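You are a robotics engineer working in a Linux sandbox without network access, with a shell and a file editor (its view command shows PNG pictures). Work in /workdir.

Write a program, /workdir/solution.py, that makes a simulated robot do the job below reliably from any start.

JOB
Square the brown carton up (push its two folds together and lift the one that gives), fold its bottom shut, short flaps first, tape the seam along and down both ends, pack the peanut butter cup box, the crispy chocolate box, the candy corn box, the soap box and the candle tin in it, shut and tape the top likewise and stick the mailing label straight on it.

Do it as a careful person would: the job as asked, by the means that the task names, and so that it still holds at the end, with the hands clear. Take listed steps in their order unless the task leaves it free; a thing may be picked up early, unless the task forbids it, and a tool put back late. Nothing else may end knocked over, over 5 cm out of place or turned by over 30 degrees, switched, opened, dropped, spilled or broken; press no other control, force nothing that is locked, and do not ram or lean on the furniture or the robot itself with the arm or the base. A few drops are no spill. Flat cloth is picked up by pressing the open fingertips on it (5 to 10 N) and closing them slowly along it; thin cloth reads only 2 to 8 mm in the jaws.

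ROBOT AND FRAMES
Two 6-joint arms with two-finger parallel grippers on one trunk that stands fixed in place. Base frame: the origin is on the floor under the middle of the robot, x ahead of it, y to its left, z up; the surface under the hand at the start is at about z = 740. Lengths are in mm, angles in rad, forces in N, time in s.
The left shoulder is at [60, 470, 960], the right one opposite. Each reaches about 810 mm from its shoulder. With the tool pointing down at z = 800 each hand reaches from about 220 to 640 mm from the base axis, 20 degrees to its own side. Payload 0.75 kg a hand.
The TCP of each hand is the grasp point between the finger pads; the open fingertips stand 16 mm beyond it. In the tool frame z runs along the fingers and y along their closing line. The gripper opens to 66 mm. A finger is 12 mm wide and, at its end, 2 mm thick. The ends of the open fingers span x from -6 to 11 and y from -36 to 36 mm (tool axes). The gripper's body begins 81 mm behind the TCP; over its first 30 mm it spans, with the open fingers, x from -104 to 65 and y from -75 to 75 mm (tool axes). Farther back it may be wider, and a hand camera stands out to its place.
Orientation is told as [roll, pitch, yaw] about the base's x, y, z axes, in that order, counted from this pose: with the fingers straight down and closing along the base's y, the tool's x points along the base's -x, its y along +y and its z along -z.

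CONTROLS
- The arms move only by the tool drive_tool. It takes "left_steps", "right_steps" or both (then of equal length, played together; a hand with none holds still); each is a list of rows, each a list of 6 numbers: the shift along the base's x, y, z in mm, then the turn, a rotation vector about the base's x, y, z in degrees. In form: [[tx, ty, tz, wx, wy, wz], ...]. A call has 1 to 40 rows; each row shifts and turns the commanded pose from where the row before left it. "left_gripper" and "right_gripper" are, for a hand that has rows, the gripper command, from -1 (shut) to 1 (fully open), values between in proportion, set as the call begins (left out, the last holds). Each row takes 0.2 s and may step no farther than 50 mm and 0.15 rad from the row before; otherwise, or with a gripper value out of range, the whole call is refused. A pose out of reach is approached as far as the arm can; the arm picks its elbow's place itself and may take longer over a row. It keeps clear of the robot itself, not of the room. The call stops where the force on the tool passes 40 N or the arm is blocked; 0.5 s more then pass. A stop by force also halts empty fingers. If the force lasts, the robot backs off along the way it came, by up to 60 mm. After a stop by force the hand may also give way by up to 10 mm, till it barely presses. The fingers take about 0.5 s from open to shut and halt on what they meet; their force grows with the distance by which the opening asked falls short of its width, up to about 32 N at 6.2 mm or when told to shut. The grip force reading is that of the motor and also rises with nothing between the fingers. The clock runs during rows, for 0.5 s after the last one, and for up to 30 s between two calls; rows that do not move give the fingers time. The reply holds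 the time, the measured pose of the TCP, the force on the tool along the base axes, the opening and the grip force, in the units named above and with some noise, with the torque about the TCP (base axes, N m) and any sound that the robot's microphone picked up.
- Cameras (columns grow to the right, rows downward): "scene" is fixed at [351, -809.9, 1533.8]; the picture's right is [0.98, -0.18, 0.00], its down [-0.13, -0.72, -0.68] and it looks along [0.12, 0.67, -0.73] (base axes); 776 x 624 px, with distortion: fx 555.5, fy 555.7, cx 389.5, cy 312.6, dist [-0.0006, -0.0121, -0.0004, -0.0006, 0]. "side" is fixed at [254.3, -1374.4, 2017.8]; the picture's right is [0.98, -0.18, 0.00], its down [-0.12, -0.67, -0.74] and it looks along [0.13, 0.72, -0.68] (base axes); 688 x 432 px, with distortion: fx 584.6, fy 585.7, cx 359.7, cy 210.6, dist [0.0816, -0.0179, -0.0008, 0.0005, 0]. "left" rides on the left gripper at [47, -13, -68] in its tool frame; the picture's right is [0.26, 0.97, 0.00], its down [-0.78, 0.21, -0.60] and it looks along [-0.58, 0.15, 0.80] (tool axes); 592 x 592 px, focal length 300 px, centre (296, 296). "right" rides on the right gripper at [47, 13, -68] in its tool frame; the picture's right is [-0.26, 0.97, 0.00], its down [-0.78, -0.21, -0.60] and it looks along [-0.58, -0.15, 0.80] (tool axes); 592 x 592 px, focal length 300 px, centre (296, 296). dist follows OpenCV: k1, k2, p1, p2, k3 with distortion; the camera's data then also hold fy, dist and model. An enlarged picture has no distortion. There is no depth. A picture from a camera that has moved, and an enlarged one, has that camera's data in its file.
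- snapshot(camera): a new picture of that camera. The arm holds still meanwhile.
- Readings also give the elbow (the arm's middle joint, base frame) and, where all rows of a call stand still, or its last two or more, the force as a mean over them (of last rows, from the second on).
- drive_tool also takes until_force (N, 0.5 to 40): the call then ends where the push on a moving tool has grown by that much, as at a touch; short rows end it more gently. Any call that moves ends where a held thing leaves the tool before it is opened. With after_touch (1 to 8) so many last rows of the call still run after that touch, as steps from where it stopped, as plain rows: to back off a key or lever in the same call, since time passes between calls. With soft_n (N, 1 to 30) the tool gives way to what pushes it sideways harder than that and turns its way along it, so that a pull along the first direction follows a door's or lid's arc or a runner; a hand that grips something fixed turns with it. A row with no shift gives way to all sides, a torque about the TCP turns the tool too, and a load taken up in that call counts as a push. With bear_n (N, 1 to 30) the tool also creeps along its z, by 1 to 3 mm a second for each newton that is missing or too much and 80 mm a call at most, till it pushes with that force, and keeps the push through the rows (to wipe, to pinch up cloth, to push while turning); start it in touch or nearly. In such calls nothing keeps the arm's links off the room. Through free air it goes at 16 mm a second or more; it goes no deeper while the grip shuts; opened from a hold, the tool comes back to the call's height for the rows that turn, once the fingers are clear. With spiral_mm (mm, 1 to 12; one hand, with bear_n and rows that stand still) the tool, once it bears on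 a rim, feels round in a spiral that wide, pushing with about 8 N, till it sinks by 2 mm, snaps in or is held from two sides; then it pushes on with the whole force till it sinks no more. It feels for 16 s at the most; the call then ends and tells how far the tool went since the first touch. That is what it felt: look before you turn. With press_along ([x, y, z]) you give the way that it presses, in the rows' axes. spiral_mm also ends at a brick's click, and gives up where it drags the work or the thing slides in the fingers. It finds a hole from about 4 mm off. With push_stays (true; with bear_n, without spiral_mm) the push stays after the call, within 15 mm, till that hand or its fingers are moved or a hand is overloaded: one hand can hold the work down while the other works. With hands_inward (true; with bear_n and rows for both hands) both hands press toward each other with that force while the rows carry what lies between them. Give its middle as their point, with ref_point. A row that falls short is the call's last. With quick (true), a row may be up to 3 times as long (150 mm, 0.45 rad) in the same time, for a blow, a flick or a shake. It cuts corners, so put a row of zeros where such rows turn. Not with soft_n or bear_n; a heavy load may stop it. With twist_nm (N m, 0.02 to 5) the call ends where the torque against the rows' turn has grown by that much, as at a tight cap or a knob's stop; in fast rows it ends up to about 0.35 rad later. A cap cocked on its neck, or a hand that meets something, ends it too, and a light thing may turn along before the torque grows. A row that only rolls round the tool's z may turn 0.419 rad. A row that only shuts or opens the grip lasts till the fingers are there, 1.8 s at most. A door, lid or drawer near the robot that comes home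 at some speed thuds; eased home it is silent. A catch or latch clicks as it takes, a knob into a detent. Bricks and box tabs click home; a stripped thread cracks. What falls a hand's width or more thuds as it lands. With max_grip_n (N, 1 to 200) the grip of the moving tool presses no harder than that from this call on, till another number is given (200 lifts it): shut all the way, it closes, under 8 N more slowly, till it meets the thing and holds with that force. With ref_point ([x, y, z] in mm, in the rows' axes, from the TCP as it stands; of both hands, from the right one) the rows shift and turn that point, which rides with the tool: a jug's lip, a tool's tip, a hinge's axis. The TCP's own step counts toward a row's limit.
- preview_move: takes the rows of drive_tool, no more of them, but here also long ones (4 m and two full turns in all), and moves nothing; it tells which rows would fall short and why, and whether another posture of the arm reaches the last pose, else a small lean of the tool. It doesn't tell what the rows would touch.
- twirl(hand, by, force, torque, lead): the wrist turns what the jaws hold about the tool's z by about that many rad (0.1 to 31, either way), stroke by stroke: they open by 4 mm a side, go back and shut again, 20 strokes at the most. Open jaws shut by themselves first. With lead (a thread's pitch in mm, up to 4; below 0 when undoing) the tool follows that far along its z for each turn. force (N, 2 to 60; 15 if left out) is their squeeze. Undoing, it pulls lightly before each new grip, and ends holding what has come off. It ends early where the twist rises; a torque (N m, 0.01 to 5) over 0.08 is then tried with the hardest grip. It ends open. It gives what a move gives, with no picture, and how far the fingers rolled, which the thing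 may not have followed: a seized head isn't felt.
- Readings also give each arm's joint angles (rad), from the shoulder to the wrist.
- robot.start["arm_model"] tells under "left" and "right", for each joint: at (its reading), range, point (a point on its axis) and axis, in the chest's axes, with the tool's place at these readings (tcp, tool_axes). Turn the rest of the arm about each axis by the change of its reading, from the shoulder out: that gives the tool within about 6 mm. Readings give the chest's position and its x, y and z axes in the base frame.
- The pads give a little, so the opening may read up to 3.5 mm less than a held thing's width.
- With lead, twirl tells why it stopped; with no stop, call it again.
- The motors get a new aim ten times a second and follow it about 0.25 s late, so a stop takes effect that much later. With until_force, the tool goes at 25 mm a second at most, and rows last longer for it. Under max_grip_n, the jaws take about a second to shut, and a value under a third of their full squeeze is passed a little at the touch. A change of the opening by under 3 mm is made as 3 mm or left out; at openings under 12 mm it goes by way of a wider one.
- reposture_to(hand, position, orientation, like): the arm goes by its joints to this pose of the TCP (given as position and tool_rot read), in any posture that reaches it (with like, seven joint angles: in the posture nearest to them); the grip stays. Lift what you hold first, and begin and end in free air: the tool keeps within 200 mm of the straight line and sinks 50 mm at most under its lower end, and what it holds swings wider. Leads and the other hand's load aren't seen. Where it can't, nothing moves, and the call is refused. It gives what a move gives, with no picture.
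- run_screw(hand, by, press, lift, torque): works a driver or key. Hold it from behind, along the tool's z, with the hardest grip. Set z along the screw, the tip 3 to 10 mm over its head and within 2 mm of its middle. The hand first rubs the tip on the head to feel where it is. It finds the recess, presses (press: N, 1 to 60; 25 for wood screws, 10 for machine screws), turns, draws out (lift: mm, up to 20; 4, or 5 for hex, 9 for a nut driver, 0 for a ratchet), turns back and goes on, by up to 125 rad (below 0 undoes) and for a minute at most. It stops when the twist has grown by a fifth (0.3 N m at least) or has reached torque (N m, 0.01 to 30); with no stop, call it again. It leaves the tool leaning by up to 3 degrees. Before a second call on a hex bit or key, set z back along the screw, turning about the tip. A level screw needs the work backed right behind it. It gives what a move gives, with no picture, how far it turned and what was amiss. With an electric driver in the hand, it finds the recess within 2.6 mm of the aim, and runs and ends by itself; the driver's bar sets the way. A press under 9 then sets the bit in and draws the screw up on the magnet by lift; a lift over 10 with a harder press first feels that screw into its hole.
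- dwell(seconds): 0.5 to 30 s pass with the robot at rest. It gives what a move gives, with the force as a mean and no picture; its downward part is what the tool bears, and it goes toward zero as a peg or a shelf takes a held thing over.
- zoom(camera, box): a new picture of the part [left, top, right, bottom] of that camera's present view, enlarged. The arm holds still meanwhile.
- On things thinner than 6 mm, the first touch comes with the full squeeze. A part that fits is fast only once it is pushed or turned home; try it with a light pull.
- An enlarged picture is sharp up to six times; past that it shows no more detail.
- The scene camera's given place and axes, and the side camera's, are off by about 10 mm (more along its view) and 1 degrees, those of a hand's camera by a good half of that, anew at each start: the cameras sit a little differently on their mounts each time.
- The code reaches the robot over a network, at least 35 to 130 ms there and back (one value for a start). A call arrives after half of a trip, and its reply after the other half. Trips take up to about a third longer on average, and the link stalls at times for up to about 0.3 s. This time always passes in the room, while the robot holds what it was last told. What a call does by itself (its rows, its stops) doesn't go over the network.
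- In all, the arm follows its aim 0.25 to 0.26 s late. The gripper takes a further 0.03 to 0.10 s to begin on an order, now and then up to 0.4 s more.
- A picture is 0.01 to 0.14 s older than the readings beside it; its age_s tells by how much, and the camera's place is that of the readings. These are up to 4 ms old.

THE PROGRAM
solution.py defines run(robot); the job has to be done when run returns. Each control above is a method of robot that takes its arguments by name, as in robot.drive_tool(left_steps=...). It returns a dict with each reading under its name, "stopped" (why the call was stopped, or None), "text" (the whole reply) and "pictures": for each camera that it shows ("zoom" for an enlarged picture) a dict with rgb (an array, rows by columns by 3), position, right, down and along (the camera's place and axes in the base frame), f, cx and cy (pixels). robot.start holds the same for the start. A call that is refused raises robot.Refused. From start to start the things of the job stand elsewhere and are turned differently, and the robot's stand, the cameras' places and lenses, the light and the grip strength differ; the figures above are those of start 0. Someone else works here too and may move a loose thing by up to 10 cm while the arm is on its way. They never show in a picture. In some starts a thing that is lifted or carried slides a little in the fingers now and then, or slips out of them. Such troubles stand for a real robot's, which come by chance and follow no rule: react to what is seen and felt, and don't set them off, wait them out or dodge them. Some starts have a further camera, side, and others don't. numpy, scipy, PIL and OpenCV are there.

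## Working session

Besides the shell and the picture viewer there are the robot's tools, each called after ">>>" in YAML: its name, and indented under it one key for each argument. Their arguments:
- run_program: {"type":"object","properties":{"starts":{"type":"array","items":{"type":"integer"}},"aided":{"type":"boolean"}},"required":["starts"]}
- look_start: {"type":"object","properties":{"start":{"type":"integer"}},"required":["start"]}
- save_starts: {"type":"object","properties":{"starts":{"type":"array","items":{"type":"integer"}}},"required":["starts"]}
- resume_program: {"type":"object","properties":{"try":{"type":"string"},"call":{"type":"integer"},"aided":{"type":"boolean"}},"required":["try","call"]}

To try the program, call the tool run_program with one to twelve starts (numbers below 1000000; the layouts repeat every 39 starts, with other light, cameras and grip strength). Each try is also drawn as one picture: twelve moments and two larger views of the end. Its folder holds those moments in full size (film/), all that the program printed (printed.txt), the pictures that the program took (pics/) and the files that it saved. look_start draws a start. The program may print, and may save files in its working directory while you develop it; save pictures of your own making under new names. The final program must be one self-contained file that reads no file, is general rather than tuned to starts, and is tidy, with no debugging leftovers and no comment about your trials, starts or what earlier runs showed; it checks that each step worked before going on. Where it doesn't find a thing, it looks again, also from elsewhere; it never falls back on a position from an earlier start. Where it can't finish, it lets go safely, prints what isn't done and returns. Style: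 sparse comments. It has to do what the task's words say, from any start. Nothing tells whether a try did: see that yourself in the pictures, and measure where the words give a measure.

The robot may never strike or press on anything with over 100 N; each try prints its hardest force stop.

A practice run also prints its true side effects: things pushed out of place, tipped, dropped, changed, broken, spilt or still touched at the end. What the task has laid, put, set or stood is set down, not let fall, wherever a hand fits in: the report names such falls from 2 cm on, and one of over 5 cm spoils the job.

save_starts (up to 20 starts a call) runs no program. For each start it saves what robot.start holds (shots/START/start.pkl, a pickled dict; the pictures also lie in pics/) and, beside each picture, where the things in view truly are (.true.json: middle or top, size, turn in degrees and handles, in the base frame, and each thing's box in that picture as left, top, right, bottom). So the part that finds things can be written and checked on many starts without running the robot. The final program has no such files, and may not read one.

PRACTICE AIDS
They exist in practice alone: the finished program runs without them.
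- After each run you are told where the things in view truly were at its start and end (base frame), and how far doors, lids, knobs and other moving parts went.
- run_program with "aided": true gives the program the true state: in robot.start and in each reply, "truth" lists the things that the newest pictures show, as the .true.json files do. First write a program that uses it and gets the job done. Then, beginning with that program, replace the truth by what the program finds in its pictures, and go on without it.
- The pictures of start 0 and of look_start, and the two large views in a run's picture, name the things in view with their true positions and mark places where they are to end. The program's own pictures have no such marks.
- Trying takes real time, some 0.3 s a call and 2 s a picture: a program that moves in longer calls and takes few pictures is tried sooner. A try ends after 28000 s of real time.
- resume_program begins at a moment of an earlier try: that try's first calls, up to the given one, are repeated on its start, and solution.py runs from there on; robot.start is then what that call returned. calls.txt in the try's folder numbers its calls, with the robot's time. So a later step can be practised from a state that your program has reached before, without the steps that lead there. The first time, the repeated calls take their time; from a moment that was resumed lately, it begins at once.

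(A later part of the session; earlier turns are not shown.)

```bash
cd /workdir && cat src/f_job.py
```

```text
# ---------------------------------------------------------------- the job

class Job(Rig):
    def __init__(self, robot):
        super().__init__(robot)
        self.bench, self.box, self.shape, self.angles = None, None, 'flat', {}
        self.slant, self.grasp, self.gun_home = 2, None, None

    # ------------------------------------------------------------ looking and moving about

    @property
    def rim(self):
        return RIM[self.shape]

    def look(self, hands=HANDS):
        return [View(self.arms[h], self.call('snapshot', camera=h)['pictures'][h]) for h in hands]

    def clear_height(self):
        shut = self.shape in RIM and min(self.angles.values(), default=0) > 40
        return max(850, HEIGHT[self.shape] + (-5 if shut else 25))

    def approach(self, poses, **options):
        self.swing({h: raised(h, pose, self.clear_height()) for h, pose in poses.items()}, **options)
        self.move(poses, speed=22)
        self.settle(poses)

    def rise(self, hands=HANDS):
        for h in hands:
            self.arms[h].trim = ZERO
        self.move({h: raised(h, self.arms[h].goal, self.clear_height()) for h in hands})

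    def withdraw(self, hand):
        free = Pose(self.arms[hand].goal.p + 12 * Z, self.arms[hand].goal.R)
        self.move({hand: [free, free.back(50)]}, speed=15)
        self.swing({hand: raised(hand, station(hand, 0), self.clear_height())})

    def inspect(self, shape=None, guess=None):
        """Both hands go to where they see the carton, and it is found anew."""
        self.shape, guess = shape or self.shape, guess or self.box
        self.rise()
        for turn in (0, 22, -18):
            self.swing(by_hand(lambda h: lookout(h, guess, HEIGHT[self.shape], turn)), left_gripper=1, right_gripper=1)
            if self.find_carton(self.look(), guess):
                return
        raise Trouble('the carton is not to be seen')

    def survey(self):
        views = []
        for h in HANDS:
            self.reposture(h, station(h, 0))
        for index in range(6):
            self.swing(by_hand(lambda h: station(h, index)), left_gripper=1, right_gripper=1)
            views += self.look()
        self.calibrate(views)
        self.find_things(views)
        self.gun_home = self.bench.gun
        self.inspect()

    def calibrate(self, views):
        for h, (offsets, mount_error) in calibration(views).items():
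            arm = self.arms[h]
            arm.q, arm.offsets, arm.mount_error = arm.q + offsets - arm.offsets, offsets, mount_error
            arm.goal = forward(h, arm.q)

    # ------------------------------------------------------------ squaring and turning

    def slide_flat(self, spot):
        flat = self.box
        self.approach(by_hand(lambda h: on_flat(h, flat, 14)))
        self.move(by_hand(lambda h: on_flat(h, flat, 0, 6)), speed=6)
        self.move(both(lambda h, s: on_flat(h, flat.toward(spot, s), 0, 6), (0.5, 1)), speed=6, turn=1.5)
        self.move(by_hand(lambda h: on_flat(h, spot, 20)), speed=10)
        self.inspect(guess=spot)

    def square_up(self, height):
        """Pushes the folds together, lifts the right one, and shears the walls past square so that they stay."""
        first, flat = self.slant, self.box.moved(0, 85 * cos(self.slant) - 85)
        shift = self.bench.shift_for_tube(flat, self.spot) * (first < 60)
        left, right = self.arms.values()

        def pose(h, angle, gap=0, above=0, force=1):
            place = flat.moved(0, -np.interp(angle, [max(first, 28), max(first, 76) + 1], [0, shift]))
            if h == 'left':
                return backing(place, angle, gap, above, force)
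            return raising(place, angle, gap, above + (height if first < 8 else -4), force)
        self.approach(by_hand(lambda h: pose(h, first, 9, 14, 0)), left_gripper=-1, right_gripper=1)
        self.move(by_hand(lambda h: pose(h, first, 6, 0, 0)), speed=4)
        self.settle(HANDS if first < 8 else (), 1.2)
        self.move(by_hand(lambda h: pose(h, first, force=0.3)), speed=3)
        if abs((left.error - right.error) @ flat.t) > 13:
            raise Trouble('a finger has slipped over its fold')
        self.move(by_hand(lambda h: pose(h, first)))
        if first < 8:
            before = (left.error - right.error) @ flat.t
            self.move(both(pose, steps(first, 22, 2)))
            if not -4.5 < (left.error - right.error) @ flat.t - before < 12:
                self.move(both(lambda h, angle: pose(h, angle, force=0.3), steps(22, first, 3)))
                raise Trouble('the fold does not give')
        self.shape = 'tube'
        self.move(both(pose, steps(max(first, 22), 90, 3)))
        self.move({'left': [pose('left', 90, *way, 0) for way in ((25, 10), (90, 90), (150, 190))]})
        self.move({'right': [pose('right', angle) for angle in steps(90, 137, 4)]})
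        self.wait(8)
        self.move({'right': [pose('right', angle, force=angle / 50 - 1.8) for angle in steps(135, 105, 6)]
                   + [pose('right', 100, 10, 50, 0)]})
        self.inspect(guess=flat.moved(0, 85 - shift))

    def tip_up(self, spot):
        """Takes the lying carton by its near short flaps and stands it on its far end."""
        box, shape = self.box, 'bottom up' if self.shape == 'tube' else 'upright'
        depth = HALF_DEPTH + (FLAP if self.shape == 'tube' else SKIN)
        style = pinch_style(spot, depth)
        self.approach(by_hand(lambda h: pinching(h, box, depth, style, out=62)))
        self.move(both(lambda h, out: pinching(h, box, depth, style, out=out), (16, 0)), speed=12, turn=4)
        self.grip(HANDS, 0, 4, max_grip_n=200)
        for arm in self.arms.values():
            arm.loads = [(-Z, TIP)]
        self.move(both(lambda h, angle: pinching(h, box.toward(spot, angle / 90), depth, style, angle, 18),
                       steps(0, 90, 6)), speed=14, turn=4)
        self.shape, self.angles = shape, {}
        for arm in self.arms.values():
            arm.loads = []
        self.move(by_hand(lambda h: pinching(h, spot, depth, style, 90, -1)), speed=4)
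        self.grip(HANDS, 66, 3)
        self.move(by_hand(lambda h: raised(h, pinching(h, spot, depth, style, 90, out=25), HEIGHT[shape] - 15)))
        self.inspect(guess=spot)

    def twist(self, spot):
        """Turns the standing carton on the table, by two of its corners."""
        box, rim = self.box, self.rim
        self.approach(by_hand(lambda h: caging(h, box, rim, 22, 10)))
        self.move(by_hand(lambda h: caging(h, box, rim)), speed=8)
        self.move(both(lambda h, share: caging(h, box.toward(spot, share), rim), steps(0, 1, 0.1)[1:]), speed=10, turn=3)
        self.move(by_hand(lambda h: caging(h, spot, rim, 25, 10)), speed=12)
        self.inspect(guess=spot)

    def tip_over(self, spot):
        """Clamps the carton that stands bottom up between the hands and lays it on a long side."""
        box = self.box
        self.approach(by_hand(lambda h: clamping(h, box, out=25)), left_gripper=0.33, right_gripper=0.33)
        self.move(both(lambda h, push: clamping(h, box, out=push[0], force=push[1]), [(3, 0), (0, 6)]), speed=6)
        for arm in self.arms.values():
            arm.loads = [(-Z, TIP)]
        self.move(both(lambda h, angle: clamping(h, box.toward(spot, angle / 90), angle, 18, force=6), steps(0, 90, 6)),
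                  speed=10, turn=4)
        self.shape = 'on its side'
        for arm in self.arms.values():
            arm.loads = []
        self.move(by_hand(lambda h: clamping(h, spot, 90, force=6)), speed=4)
        self.move(both(lambda h, out: clamping(h, spot, 90, out / 3, out), (3, 30)), speed=8)
        self.inspect(guess=spot)

    # ------------------------------------------------------------ folding

    def fold_short_flaps(self, depths):
        """A flap stays down only when it has been bent well past level for a while."""
        box, rim = self.box, self.rim
        first = by_hand(lambda h: min(self.angles['short', h], 85))

        def pose(h, share, out=0):
            return on_short_flap(h, box, rim, first[h] + (depths[h] - first[h]) * share, out)
        self.approach(by_hand(lambda h: pose(h, 0, 22)))
        self.move(both(pose, steps(0, 1, 0.05)), speed=10)
        self.wait(10)
        self.move(by_hand(lambda h: [on_short_flap(h, box, rim, depths[h] * share, 6) for share in steps(1, 0.55, 0.1)]))
        self.inspect()

    def fold_long_flaps(self):
        box, rim = self.box, self.rim
        first = by_hand(lambda h: min(self.angles['long', h], 60))
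        self.approach(by_hand(lambda h: on_long_flap(h, box, rim, first[h], 28)), left_gripper=-1, right_gripper=-1)
        self.move(both(lambda h, s: on_long_flap(h, box, rim, first[h] + (90 - first[h]) * s), steps(0, 1, 0.08)), speed=10)
        self.hold_long_flaps()

    def fold_long_flaps_over_contents(self):
        """The short flap over the treats springs back, so it is held till the near long flap lies over it."""
        box, rim, t = self.box, self.rim, 74

        def long(h, angle, **how):
            return on_long_flap(h, box, rim, angle, t=t, **how)

        def balance(angle):
            return flap_force(angle) * cos(angle)
        short, first = self.angles['short', 'left'], by_hand(lambda h: min(self.angles['long', h], 60))
        self.approach({'left': bracing(box, rim, short, 22), 'right': long('right', first['right'], out=28)},
                      left_gripper=1, right_gripper=-1)
        self.move({'left': [bracing(box, rim, angle) for angle in steps(short, 97, 8)] + [bracing(box, rim, 97, gap=1)]},
                  speed=8)
        angles = steps(first['right'], 90, 5)
        self.move({'left': [bracing(box, rim, 97, gap=1, side=balance(angle)) for angle in angles],
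                   'right': [long('right', angle) for angle in angles]}, speed=8)
        free = bracing(box, rim, 88, 4)
        self.move({'left': [free, free + 90 * box.t + 35 * Z], 'right': long('right', 90, press=4)}, speed=15)
        self.rise(['left'])
        self.approach({'left': long('left', first['left'], out=28)}, left_gripper=-1)
        angles = steps(first['left'], 90, 5)
        self.move({'left': [long('left', angle) for angle in angles],
                   'right': [long('right', 90, press=4, side=0.6 * balance(angle)) for angle in angles]}, speed=8)
        self.hold_long_flaps(t)

    def hold_long_flaps(self, t=None):
        box, rim = self.box, self.rim
        self.move(by_hand(lambda h: on_long_flap(h, box, rim, 90, press=2, t=t)))
        self.wait(10)
        self.move(both(lambda h, angle: on_long_flap(h, box, rim, angle, 6, t=t), steps(90, 40, 10)))
        self.inspect()

    # ------------------------------------------------------------ taping

    def take_gun(self):
        right, plain = self.arms['right'], Grasp(0)
        self.swing({'right': plain.lying(self.bench.gun, 150)})
        for above in (150, 60):
            self.move({'right': plain.lying(self.bench.gun, above)})
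            self.settle(['right'])
            if not self.find_gun(self.look(['right'])):
                raise Trouble('the tape gun is not to be seen')
        gun = self.bench.gun
        self.move({'right': plain.lying(gun, 40)}, speed=12)
        self.move({'right': plain.lying(gun)}, speed=7)
        self.settle(['right'])
        self.grip(['right'], 0, 5, max_grip_n=200)
        if not 17 < right.opening < 26:
            raise Trouble('the handle of the tape gun is not in the hand')
        self.grasp = Grasp(4)
        right.loads = self.grasp.loads
        self.move({'right': [plain.lying(gun, above) for above in (25, 60, 100, 150)]}, speed=10)

    def return_gun(self):
        right, grasp, home = self.arms['right'], self.grasp, self.gun_home
        self.swing({'right': grasp.lying(home, 170)}, 4, 40)
        self.move({'right': [grasp.lying(home, above) for above in (110, 70, 35)]}, speed=15)
        self.settle(['right'])
        self.move({'right': grasp.lying(home)}, speed=5)
        right.loads, right.point, self.grasp, self.bench.gun = [], TIP, None, home
        self.move({'right': right.goal})
        self.grip(['right'], 66, 4)
        self.move({'right': [grasp.lying(home, above) for above in (30, 70, 120)]}, speed=15)

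    def roll(self, points, force=ZERO, steer=None):
        """Rolls the gun through the points, and then corrects its course along the axes given."""
        self.move({'right': [self.grasp.rolling(self.box, *point, force) for point in points]}, speed=5, turn=1.6)
        self.correct('right', self.box.n if steer is None else steer, 0.5)

    def roll_along_wall(self, points, side):
        t, z, lean = points[0]
        self.roll([(t + 3 * side, z, lean)], steer=[self.box.n, Z])
        for point in points:
            self.roll([point], -5.3 * side * Y, [self.box.n, Z] if side < 0 else None)

    def face_wall(self, point):
        self.move({'right': self.grasp.rolling(self.box, *point)}, speed=10, turn=3)
        self.settle(['right'], 3)

    def run_tape(self):
        box, rim, right = self.box, self.rim, self.arms['right']
        top = rim + SKIN
        first_end, seam, second_end = tape_track(top)
        z = seam[0][1]
        self.swing({'right': self.grasp.rolling(box, -175, max(top - 30, 875), 0),
                    'left': watching('left', box.at(0, -130, top), box.yaw + 75, 290, top + 190)}, 4, 40)
        self.find_grasp(self.look())
        right.point, right.loads = self.grasp.roller, self.grasp.loads
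        self.approach({'left': straddling(box, rim, 56)})
        self.move({'left': straddling(box, rim, 0, 8)}, speed=7)

        self.face_wall((-148, *first_end[0][1:]))
        self.roll_along_wall(first_end, -1)
        self.roll([(-139, top - 6, -18), (-139, z + 10, -10), (-114, z + 9, -4)], steer=[box.n, box.t])
        right.trim = right.trim * (1, 1, 0)
        for point in seam[:3]:
            self.roll([point], -7 * Z)
        self.withdraw('left')
        for point in seam[3:]:
            self.roll([point], -7 * Z)
        cells = self.heard.count('rip')
        self.roll([(116, z + 8, 42), (148, z + 8, 42)])
        self.face_wall((146, *second_end[0][1:]))

        self.approach({'left': steadying(box, rim, 14)})
        self.move({'left': steadying(box, rim, 0, 8)}, speed=6)
        self.roll_along_wall(second_end[:1], 1)
        t, z, lean = second_end[0]
        self.roll([(t + 4, z, lean)])
        self.roll_along_wall(second_end[1:], 1)
        z = second_end[-1][1]
        for force in (6, 7):
            if self.heard.count('rip') < cells + 3:
                z -= 4
                self.roll([(t, z, lean)], -force * Y)
        self.roll([(t, z, 37)], -5 * Y)
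        self.move({'right': self.grasp.rolling(box, t + 12, z + 18, 35)}, speed=6)
        self.withdraw('left')
        self.move({'right': [self.grasp.rolling(box, *point) for point in
                             [(t + 20, top + 30, 25), (0, top + 40, 20), (-110, top + 40, 10)]]}, speed=20, turn=4)

    def tape(self):
        self.take_gun()
        self.run_tape()
        self.return_gun()
        self.inspect()

    # ------------------------------------------------------------ packing

    def locate(self, treat):
        for turn in (0, 35, -35):
            place = self.bench.treats[treat]
            heading = bearing(SHOULDER['left'] - place.at()) + turn
            self.swing({'left': watching('left', place.at(z=760), heading, 110, 1020)}, left_gripper=1)
            if self.find_treat(treat, self.look(['left'])):
                return
        raise Trouble(f'the {treat.name} is not to be seen')

    def pick(self, treat, lean):
        """Comes down on the treat, looking once more from just above it."""
        for _ in range(4):
            place = self.bench.treats[treat]
            inward = bearing(SHOULDER['left'] - place.at())
            yaw = inward if treat.length == treat.width else inward + wrap(place.yaw - inward, 180)
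            if lean == treat.lean:
                yaw = 120 + wrap(yaw - 120, 180)
            pose = holding(treat, place.at(z=self.bench.level(place)), rot(Z, yaw), lean)
            if norm((self.arms['left'].goal.p - pose.p)[:2]) > 20:
                self.swing({'left': raised('left', pose, 860)})
            self.move({'left': pose + 42 * Z})
            self.settle(['left'])
            if not self.find_treat(treat, self.look(['left'])):
                raise Trouble(f'the {treat.name} is gone')
            if self.bench.treats[treat].near(place, 3, 360 if treat.length == treat.width else 5):
                break
        self.move({'left': pose}, speed=8)
        self.grip(['left'], 0, 3, max_grip_n=18)
        if abs(self.arms['left'].opening - treat.width) > 6:
            raise Trouble(f'the {treat.name} is not in the hand')
        self.move({'left': pose + 55 * Z}, speed=12)

    def bring_nearer(self, treat, lean):
        spot = self.bench.spot_for_treat(treat, self.box)
        self.pick(treat, lean)
        pose = holding(treat, spot.at(z=self.bench.level(spot)), spot.R, lean)
        self.move({'left': [pose + 55 * Z, pose + 12 * Z]}, speed=18)
        self.settle(['left'])
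        self.move({'left': pose + -Z}, speed=4)
        self.grip(['left'], 66, 3)
        self.move({'left': pose + 70 * Z})
        self.bench.treats[treat] = spot

    def pack(self, treat):
        self.locate(treat)
        place = self.bench.treats[treat]
        inward = bearing(SHOULDER['left'] - place.at())
        R = rot(Z, inward if treat.length == treat.width else inward + wrap(place.yaw - inward, 180))
        lean = easiest(lambda lean: strain('left', holding(treat, place.at(z=BOARD), R, lean)) - 8, range(0, 50, 4))
        if lean:
            self.bring_nearer(treat, lean + 4)
        self.pick(treat, treat.lean)
        box, floor, entry = self.box, TABLE + 7.5 + treat.base, 42 + treat.offset
        self.move({'left': raised('left', self.arms['left'].goal, 975)})
        self.swing({'left': stowing(treat, box, entry, 942)})
        self.settle(['left'])
        self.move({'left': stowing(treat, box, entry if treat.offset else treat.t, floor + 40)}, speed=20)
        self.move({'left': stowing(treat, box, treat.t - 8, floor + 8)}, speed=10)
        self.settle(['left'])
        self.move({'left': stowing(treat, box, treat.t, floor - 1)}, speed=4)
        self.grip(['left'], treat.width + 9, 3)
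        del self.bench.treats[treat]
        self.move({'left': stowing(treat, box, treat.t, floor + 25)}, speed=8)
        self.move({'left': [stowing(treat, box, entry if treat.offset else treat.t, floor + 60),
                            stowing(treat, box, entry, 938)]})
        self.inspect()

    # ------------------------------------------------------------ labelling

    def label(self):
        top = self.rim + SKIN
        for turn in (0, 30, -30):
            label = self.bench.label
            self.swing({'right': watching('right', label.at(z=LABEL_Z), label.yaw + 180 + turn, 110, 1040)})
            if self.find_label(self.look(['right'])):
                break
        else:
            raise Trouble('the label is not to be seen')
        label, spot = self.bench.label, self.box.moved(-40, 0, 90)
        self.approach({'right': holding_label(label, LABEL_Z, 35)}, right_gripper=0.55)
        self.move({'right': holding_label(label, LABEL_Z, 0, -2)}, speed=8)
        self.settle(['right'], 1.5)
        self.grip(['right'], 0, 4, max_grip_n=200)
        self.move({'right': [holding_label(label, LABEL_Z, *way) for way in ((-5, 20), (-14, 55), (-14, 115))]}, speed=10)
        self.swing({'right': holding_label(spot, top, -24, 95), 'left': patting(spot, top, 90, 110)})
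        self.move({'right': holding_label(spot, top, -24, 66)})
        self.settle(['right'], 1.5)
        aim_at = self.find_label_in_hand(self.look(), spot)
        self.move({'right': holding_label(aim_at, top, -24, 66)})
        self.settle(['right'], 1.5)
        self.move({'right': [holding_label(aim_at, top, *way) for way in ((-24, 55), (-12, 35), (-4, 18), (0, 2))]}, speed=5)
        self.move({'left': patting(spot, top, 38, 15)}, left_gripper=0.3)
        self.pat(spot, 38)
        self.pat(spot, 0)
        self.grip(['right'], 16)
        self.move({'right': [holding_label(aim_at, top, 30), holding_label(aim_at, top, 60, 10)]}, speed=6)
        self.move({'right': holding_label(aim_at, top, 110, 90)})
        self.pat(spot, -38)
        self.inspect()

    def pat(self, spot, along):
        top = self.rim + SKIN
        self.move({'left': [raised('left', self.arms['left'].goal, top + 20), patting(spot, top, along, 20)]}, speed=12)
        self.move({'left': patting(spot, top, along, 0, 6)}, speed=7)

    # ------------------------------------------------------------ the steps

    def step_square(self):
        self.spot = self.bench.spot_for_bottom()
        for _ in range(2):
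            spot = self.bench.spot_for_flat(self.box, self.spot)
            if not spot.near(self.box, 5, 2):
                self.slide_flat(spot)
        for height in (0, -1.5, 1.5, -3):
            try:
                self.square_up(height)
            except Trouble as trouble:
                print(trouble)
                self.inspect()
            if self.slant > 80:
                return
        raise Trouble('the carton is not square')

    def step_stand(self):
        self.tip_up(self.spot)

    def step_bottom_short(self):
        self.fold_short_flaps({'left': 150, 'right': 150})

    def step_bottom_long(self):
        self.fold_long_flaps()

    def step_twist(self):
        self.twist(self.bench.spot_for_taping(self.box, self.rim))

    def step_turn_over(self):
        self.twist(self.spot)
        self.spot = self.bench.spot_for_packing()
        self.tip_over(self.bench.spot_for_lying(self.spot))

    def step_pack(self):
        for treat in TREATS:
            self.pack(treat)

    def step_top_short(self):
        self.fold_short_flaps({'left': 100, 'right': 150})

    STEPS = ['survey', 'step_square', 'step_stand', 'step_bottom_short', 'step_bottom_long', 'step_twist', 'tape',
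             'step_turn_over', 'step_stand', 'step_pack', 'step_top_short', 'fold_long_flaps_over_contents',
             'step_twist', 'tape', 'label']
```

```bash
cd /workdir && cat dev/h.py dev/vw.py dev/truth.py build.py exp/full.py exp/survey.py; cat py; ls runs | tail -40; ls dev exp
```

```text
import sys,os,pickle,time
from sol import *
import sol
np.set_printoptions(precision=1, suppress=True, linewidth=220)
LOG=open('log.txt','a')
def log(*a): print(*a,file=LOG,flush=True)
Base=getattr(sol,'Job',Rig)
class Dev(Base):
    watch=['C']; verbose=False
    def __init__(s,robot,run=None,call=0,old=False):
        os.makedirs('st',exist_ok=True); s.count=call; s.truth=None; s.time=0
        if run and not old:
            d=pickle.load(open(f'/workdir/runs/{run}/st/{call}','rb')); s.__dict__.update(d); s.robot=robot
        elif run:
            n,cal,raw,cmd,mem=pickle.load(open(f'/workdir/runs/{run}/st/{call}','rb')); Rig.__init__(s,robot); s.cams=mem['cams']; s.old=mem
            for h,a in s.arms.items(): a.offsets,a.mount_error=cal[h][:6],cal[h][6:]; a.restart()
        else:
            Base.__init__(s,robot)
            s.cams={c:{**{k:v for k,v in p.items() if k!='rgb'},'shape':p['rgb'].shape} for c,p in robot.start['pictures'].items()}
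        s.reply=robot.start
    def save(s): pickle.dump({k:v for k,v in s.__dict__.items() if k not in('robot','reply','views')},open(f'st/{s.count}','wb'))
    def keep(s):
        if s.count and not os.path.exists(f'st/{s.count}'): s.save()
    def drive(s,paths,**k):
        s.keep(); before={h:s.arms[h].angles for h in paths}; Base.drive(s,paths,**k)
        with open('rec.pkl','ab') as f:
            for h in paths:
                a=s.arms[h]; pickle.dump(dict(n=s.count,h=h,q0=before[h],q=a.angles,qc=inverse(h,a.sent,a.angles),lead=a.lead,F=a.goal.F,point=a.point,loads=a.loads,off=a.offsets,opening=a.opening),f)
    def reposture(s,*a,**k): s.keep(); return Base.reposture(s,*a,**k)
    def call(s,control,**k):
        if control in('snapshot','dwell'): s.keep()
        r=Base.call(s,control,**k); s.count+=1
        if 'time' in r and control!='snapshot': s.reply=r; s.time=r['time']
        if r.get('truth'): s.truth=r['truth']
        if r.get('stopped'): log('STOP',s.count,r['stopped'][:110])
        if r.get('heard') and s.verbose: log('  heard',s.count,r['heard'])
        return r
    def status(s,tag='',hands=HANDS):
        t=f'[{s.count}] {tag} t={s.time}'
        for h in hands:
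            a=s.arms[h]; t+=f' | {h[0]} {a.tip} e{-a.error} r{np.degrees(norm(to_rotvec(a.goal.R@a.pose.R.T))):.1f} F{np.array(s.reply.get(h+"_force",0))} o{a.opening}'
        log(t)
    def peek(s,tag='',cam='scene',at=(430,0,830),r=330,show=True):
        c=s.cams[cam]; P=(vec(*at)-c['position'])@np.column_stack([c['right'],c['down'],c['along']]); u=P[:2]/P[2]*c['f']+(c['cx'],c['cy']); k=r*c['f']/norm(P); H,W=c['shape'][:2]
        box=[int(max(0,u[0]-k)),int(max(0,u[1]-k*.8)),int(min(W,u[0]+k)),int(min(H,u[1]+k*.8))]
        if not os.path.exists(f'st/{s.count}'): s.save()
        r=s.robot.zoom(camera=cam,box=box); s.count+=1
        cv2.imwrite(f'p{s.count:03d}_{tag}.png',r['pictures']['zoom']['rgb'][:,:,::-1]); s.truth=r.get('truth')
        if show and s.truth: s.show()
    def show(s):
        o=[]
        for t in s.truth:
            n=t['name'].replace('brown carton','C').replace(' flap','').replace('bottom','B').replace('top','T')
            if 'now' in t: o.append(f"{n[2:]}={t['now']:.0f}")
            elif n in s.watch: o.append(f"{n} {t['centre']} y{t['yaw']} t{t['tilt']}")
        log('     ',', '.join(sorted(o)))
    def tr(s,cam='scene'): s.call('snapshot',camera=cam); s.truth and s.show()
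    def thing(s,name): return next((t for t in s.truth or () if t['name']==name),None)
    def hp(s,h,tag=''):
        r=s.call('snapshot',camera=h); cv2.imwrite(f'p{s.count:03d}_{h[0]}{tag}.png',r['pictures'][h]['rgb'][:,:,::-1])
        a=s.arms[h]; pickle.dump((h,r['pictures'][h],a.angles,a.offsets,a.mount_error,r.get('truth')),open(f'view{s.count}.pkl','wb'))
from truth import *
def pack_view(v):
    d=dict(v.__dict__); d['rgb']=cv2.imencode('.png',v.rgb)[1]; return d
class Aided(Dev):
    """perception from the truth; records the views"""
    after=True
    def look(s,hands=HANDS):
        out=[]; s.seen={}
        for h in hands:
            s.truth=None; v=Base.look(s,[h])[0]; v.truth=s.truth; v.n=s.count; s.seen.update(names(s.truth)); out.append(v)
        return out
    def complete(s,f):
        for cam in ('scene','side','left','right'):
            r=f(s.seen)
            if r: return r
            if cam in s.cams: s.truth=None; s.call('snapshot',camera=cam); s.seen.update(names(s.truth))
        return f(s.seen)
    def record(s,kind,views,**k):
        os.makedirs('vw',exist_ok=True)
        pickle.dump(dict(kind=kind,views=[pack_view(v) for v in views],truth=s.seen,shape=s.shape,box=s.box,angles=dict(s.angles),bench=s.bench,grasp=s.grasp,
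            arms={h:(a.pose,a.opening) for h,a in s.arms.items()},**k),open(f'vw/{s.count:03d}_{kind}.pkl','wb'))
    def find_things(s,views):
        for v in views: v.adjust(s.arms[v.hand].offsets,s.arms[v.hand].mount_error); s.seen.update(names(v.truth))
        T=s.seen; lab=true_label(T); tr={t:true_treat(T,t) for t in TREATS}; tb=T['treat board']; ob=T['tool board']
        s.record('things',views)
        s.bench=Bench(lab.moved(-199,469),[(Place(*ob['centre'][:2],ob['yaw']+90),TOOL_BOARD),(Place(*tb['centre'][:2],tb['yaw']+90),TREAT_BOARD)],true_gun(T),lab,tr)
        s.box=true_box(T,'flat',None)[0]; log('things',s.box,tb,ob,s.bench.gun,lab)
    def find_carton(s,views,guess):
        r=s.complete(lambda T:true_box(T,s.shape,guess)); s.record('carton',views,guess=guess)
        if not r: log('no truth',sorted(s.seen)); return False
        s.box=r[0]; s.angles={k:v for k,v in r[1].items() if k[0]!='wall'}
        w=s.seen.get(C+' left wall',{}); f=s.seen.get(C,{}); s.slant=w.get('now',s.slant)
        log(f'[{s.count}] t={s.time} {s.shape} {s.box} d{guess.local(s.box.c)[:2]} {s.box.yaw-guess.yaw:.1f} wall {w.get("now")} z {w.get("centre",[0]*3)[2]} tilt {f.get("tilt")}',' '.join(f'{k[0][0]}{k[1][0].upper()}={v:.0f}' for k,v in s.angles.items()))
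        if s.shape not in('flat','tube') and abs(w.get('now',90)-90)>15: raise Trouble('not square')
        return True
    def find_gun(s,views):
        g=s.complete(true_gun); s.record('gun',views); s.moved('gun',s.bench.gun,g); s.bench.gun=g; return True
    def find_label(s,views):
        g=s.complete(true_label); s.record('label',views); s.moved('label',s.bench.label,g); s.bench.label=g; return True
    def find_treat(s,treat,views):
        g=s.complete(lambda T:true_treat(T,treat)); s.record('treat',views,treat=treat.name); old=s.bench.treats[treat]; s.bench.treats[treat]=g; s.moved(treat.name,old,g); return True
    def moved(s,name,old,new):
        if not old.near(new,4,4): log('  MOVED',s.count,name,old,new)
    def find_grasp(s,views):
        g=s.complete(lambda T:T.get('black tape gun')); s.record('grasp',views); P=s.arms['right'].pose
        c=(vec(*g['centre'])-P.p)@P.R; h=(vec(*g['handles'][0])-P.p)@P.R
        def res(x):
            G=Grasp(x[0],vec(x[1],0,x[2])); return np.r_[G.roller+G.R@vec(-141,50,0)-c,G.roller+G.R@vec(-235,33,0)-h,x[1:]*0.05]
        x=least_squares(res,[8,0,0]).x; s.grasp=Grasp(x[0],vec(x[1],0,x[2])); log('  grasp',x,res(x),s.arms['right'].opening)
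    def find_label_in_hand(s,views,spot):
        g=s.complete(lambda T:T.get('mailing label')); s.record('inhand',views,spot=spot); d=spot.local(vec(*g['centre'])); log('  label in hand',d,g['yaw'],g['tilt'],spot)
        return spot.moved(0,-d[1])
    def steps(s,first=0,last=99):
        for i,st in enumerate(s.STEPS):
            if first<=i<=last:
                s.save(); log(f'--- {i} {st} call {s.count} t={s.time}'); s.heard=''
                try: getattr(s,st)()
                except (Trouble,s.robot.Refused) as e: log('TROUBLE',e); s.status(); s.peek('trouble'); return
                if s.after: s.peek(st,show=False)
                if s.heard: log('  heard',s.heard[:600])
        s.wait(.5); s.save()
    def gun_state(b,tag=''):
        A=b.arms['right']; box=b.box
        G=box.R.T@A.pose.R@b.grasp.R; b.call('snapshot',camera='scene'); g=b.thing('black tape gun'); T=names(b.truth)
        if not g: return log(' ',tag,b.count,box.local(A.tip),'gun unseen')
        c=box.local(vec(*g['centre'])); h=box.local(vec(*g['handles'][0])); d=(h-c)[1:]; lean=np.degrees(np.arctan2(d[0],d[1])-np.arctan2(17,94))
        M=rot(X,-lean)@np.column_stack([-Z,-Y,-X]); roller=c-M@vec(-141,50,0)
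        w=T.get(C+' left wall'); 
        log(' ',tag,b.count,box.local(A.tip),'lean %.1f'%np.degrees(np.arctan2(-G[1,0],-G[2,0])),'true',roller,'%.1f'%lean,'wall',w and box.local(vec(*w['centre'])),A.opening)
import sys,pickle,glob; sys.path.insert(0,'/workdir/dev')
from sol import *
import sol
from truth import *
np.set_printoptions(precision=1, suppress=True, linewidth=220)
class U(pickle.Unpickler):
    def find_class(s,m,n):
        return getattr(sol,n) if m in('sol','h','__main__') or m.startswith('solution') else super().find_class(m,n)
def load(f):
    d=U(open(f,'rb')).load(); V=[]
    for u in d['views']:
        v=View.__new__(View); v.__dict__.update(u); v.rgb=cv2.imdecode(u['rgb'],1); V.append(v)
    d['views']=V; d['file']=f; return d
def line(img,v,a,b,col=(0,255,0),k=1):
    P=a+(b-a)*np.linspace(0,1,12)[:,None]; ok=((P-v.C)@v.R)[:,2]>20; p=(v.project(P)[ok]+.5)*k-.5
    if len(p)>1: cv2.polylines(img,[np.clip(p*16,-3e5,3e5).astype(np.int32)],False,col,1,cv2.LINE_AA,4)
def cuboid(img,v,pl,half,z0,z1,col=(0,255,0),k=1):
    c=pl.corners(half)
    for i in range(4):
        for a,b in((c[i]+z0*Z,c[i-1]+z0*Z),(c[i]+z1*Z,c[i-1]+z1*Z),(c[i]+z0*Z,c[i]+z1*Z)): line(img,v,a,b,col,k)
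def grid(ims,cols,f='/workdir/v/a.png'):
    ims=ims+[ims[0]*0]*(-len(ims)%cols); cv2.imwrite(f,np.vstack([np.hstack(ims[i:i+cols]) for i in range(0,len(ims),cols)])[:,:,::-1])
"""true state from truth lists"""
from sol import *
def names(truth): return {t['name']:t for t in truth or ()}
C='brown carton'
def walls(T):
    W={k:vec(*T[n]['centre']) for k,n in(('front',C),('back',C+' back wall'),('left',C+' left wall'),('right',C+' right wall')) if n in T}
    return W
def true_box(T,shape,guess):
    """place, angles; None if the truth is not complete"""
    W=walls(T)
    if shape=='flat':
        if C not in T: return None
        return Place(*T[C]['centre'][:2],T[C]['yaw']+90).moved(0,-85),{}
    if not('left' in W and 'right' in W): return None
    c=(W['left']+W['right'])/2; t=W['left']-W['right']; yaw=guess.yaw+wrap(bearing(t)-90-guess.yaw,180)
    box=Place(c[0],c[1],yaw); A={}
    if shape in RIM:
        end='bottom' if shape=='bottom up' else 'top'
        for side,kind in(('left','short'),('right','short'),('front','long'),('back','long')):
            f=T.get(f'{C} {side} {end} flap')
            if f is None: return None
            p=box.local(vec(*f['pivot'])); A[kind,'left' if p[1 if kind=='short' else 0]>0 else 'right']=f['now']
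    else:
        if C+' left wall' in T: A['wall','left']=T[C+' left wall']['now']
    return box,A
def true_gun(T):
    g=T.get('black tape gun')
    return g and Place(*g['centre'][:2],g['yaw']).moved(141,-50)
def true_label(T):
    g=T.get('mailing label')
    return g and Place(*g['centre'][:2],g['yaw']+90)
def true_treat(T,t):
    g=T.get(t.name)
    return g and Place(*g['centre'][:2],g['yaw'])
"""build.py final | build.py <experiment file>"""
import sys,glob,shutil
src=''.join(open(f).read() for f in sorted(glob.glob('/workdir/src/*.py')))
open('/workdir/dev/sol.py','w').write(src)
if len(sys.argv)>1:
    if sys.argv[1]=='final': open('/workdir/solution.py','w').write(src)
    else: open('/workdir/solution.py','w').write("import sys; sys.path.insert(0,'/workdir/dev')\nfrom h import *\n"+open(sys.argv[1]).read())
import builtins; sol.print=lambda *a: log('  PRINT',*a)
def run(robot):
    b=Aided(robot); b.steps()
def run(robot):
    b=Aided(robot); b.after=False; b.steps(0,0)
#!/bin/bash
PYTHONPATH=/workdir/dev:$PYTHONPATH exec python3 "$@"
075_start16
076_start16
077_start16
078_start16
079_start16
080_start16
081_start16
082_start16
083_start16
084_start16
085_start16
086_start16
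087_start16
088_start16
089_start16
090_start16
091_start16
092_start16
093_start16
094_start16
095_start16
096_start16
097_start16
098_start16
099_start10
099_start22
099_start35
099_start5
100_start0
100_start13
100_start18
100_start20
100_start3
100_start40
100_start43
100_start46
100_start48
100_start53
100_start6
100_start8
dev:
__pycache__
bot.py
ctl.py
ed.py
ex.py
fitarm.py
h.py
kin.py
lay.py
mock.py
mock2.py
off.py
rec.py
sfm.py
sim.py
sol.py
steps.py
truth.py
vw.py

exp:
e1.py
e2.py
e3.py
full.py
survey.py
```

```bash
cd /workdir; ls runs/099_start22/vw runs/098*/vw runs/082*/vw runs/093*/vw runs/097*/vw runs/067*/vw
```

```text
runs/067_start16/vw:
020_things.pkl
024_carton.pkl
042_carton.pkl
054_carton.pkl
067_carton.pkl
070_carton.pkl

runs/082_start16/vw:
053_carton.pkl
066_carton.pkl
077_carton.pkl
090_carton.pkl
100_carton.pkl

runs/093_start16/vw:
101_carton.pkl
105_gun.pkl
107_gun.pkl
115_grasp.pkl
168_carton.pkl
180_carton.pkl
190_carton.pkl
203_carton.pkl
206_treat.pkl
210_treat.pkl
228_carton.pkl
230_treat.pkl
234_treat.pkl
253_carton.pkl
255_treat.pkl
259_treat.pkl
276_carton.pkl
278_treat.pkl
281_treat.pkl
298_carton.pkl
300_treat.pkl
303_treat.pkl
324_carton.pkl
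337_carton.pkl

runs/097_start16/vw:
372_carton.pkl

runs/098_start16/vw:
383_carton.pkl
387_gun.pkl
389_gun.pkl
400_grasp.pkl
453_carton.pkl
456_label.pkl
468_inhand.pkl
485_carton.pkl

runs/099_start22/vw:
020_things.pkl
024_carton.pkl
035_carton.pkl
053_carton.pkl
066_carton.pkl
077_carton.pkl
089_carton.pkl
102_carton.pkl
106_gun.pkl
108_gun.pkl
117_grasp.pkl
165_carton.pkl
178_carton.pkl
188_carton.pkl
201_carton.pkl
204_treat.pkl
208_treat.pkl
225_carton.pkl
227_treat.pkl
230_treat.pkl
248_carton.pkl
250_treat.pkl
254_treat.pkl
271_carton.pkl
273_treat.pkl
276_treat.pkl
280_treat.pkl
284_treat.pkl
302_carton.pkl
304_treat.pkl
307_treat.pkl
324_carton.pkl
334_carton.pkl
354_carton.pkl
364_carton.pkl
368_gun.pkl
370_gun.pkl
378_grasp.pkl
431_carton.pkl
434_label.pkl
444_inhand.pkl
463_carton.pkl
```

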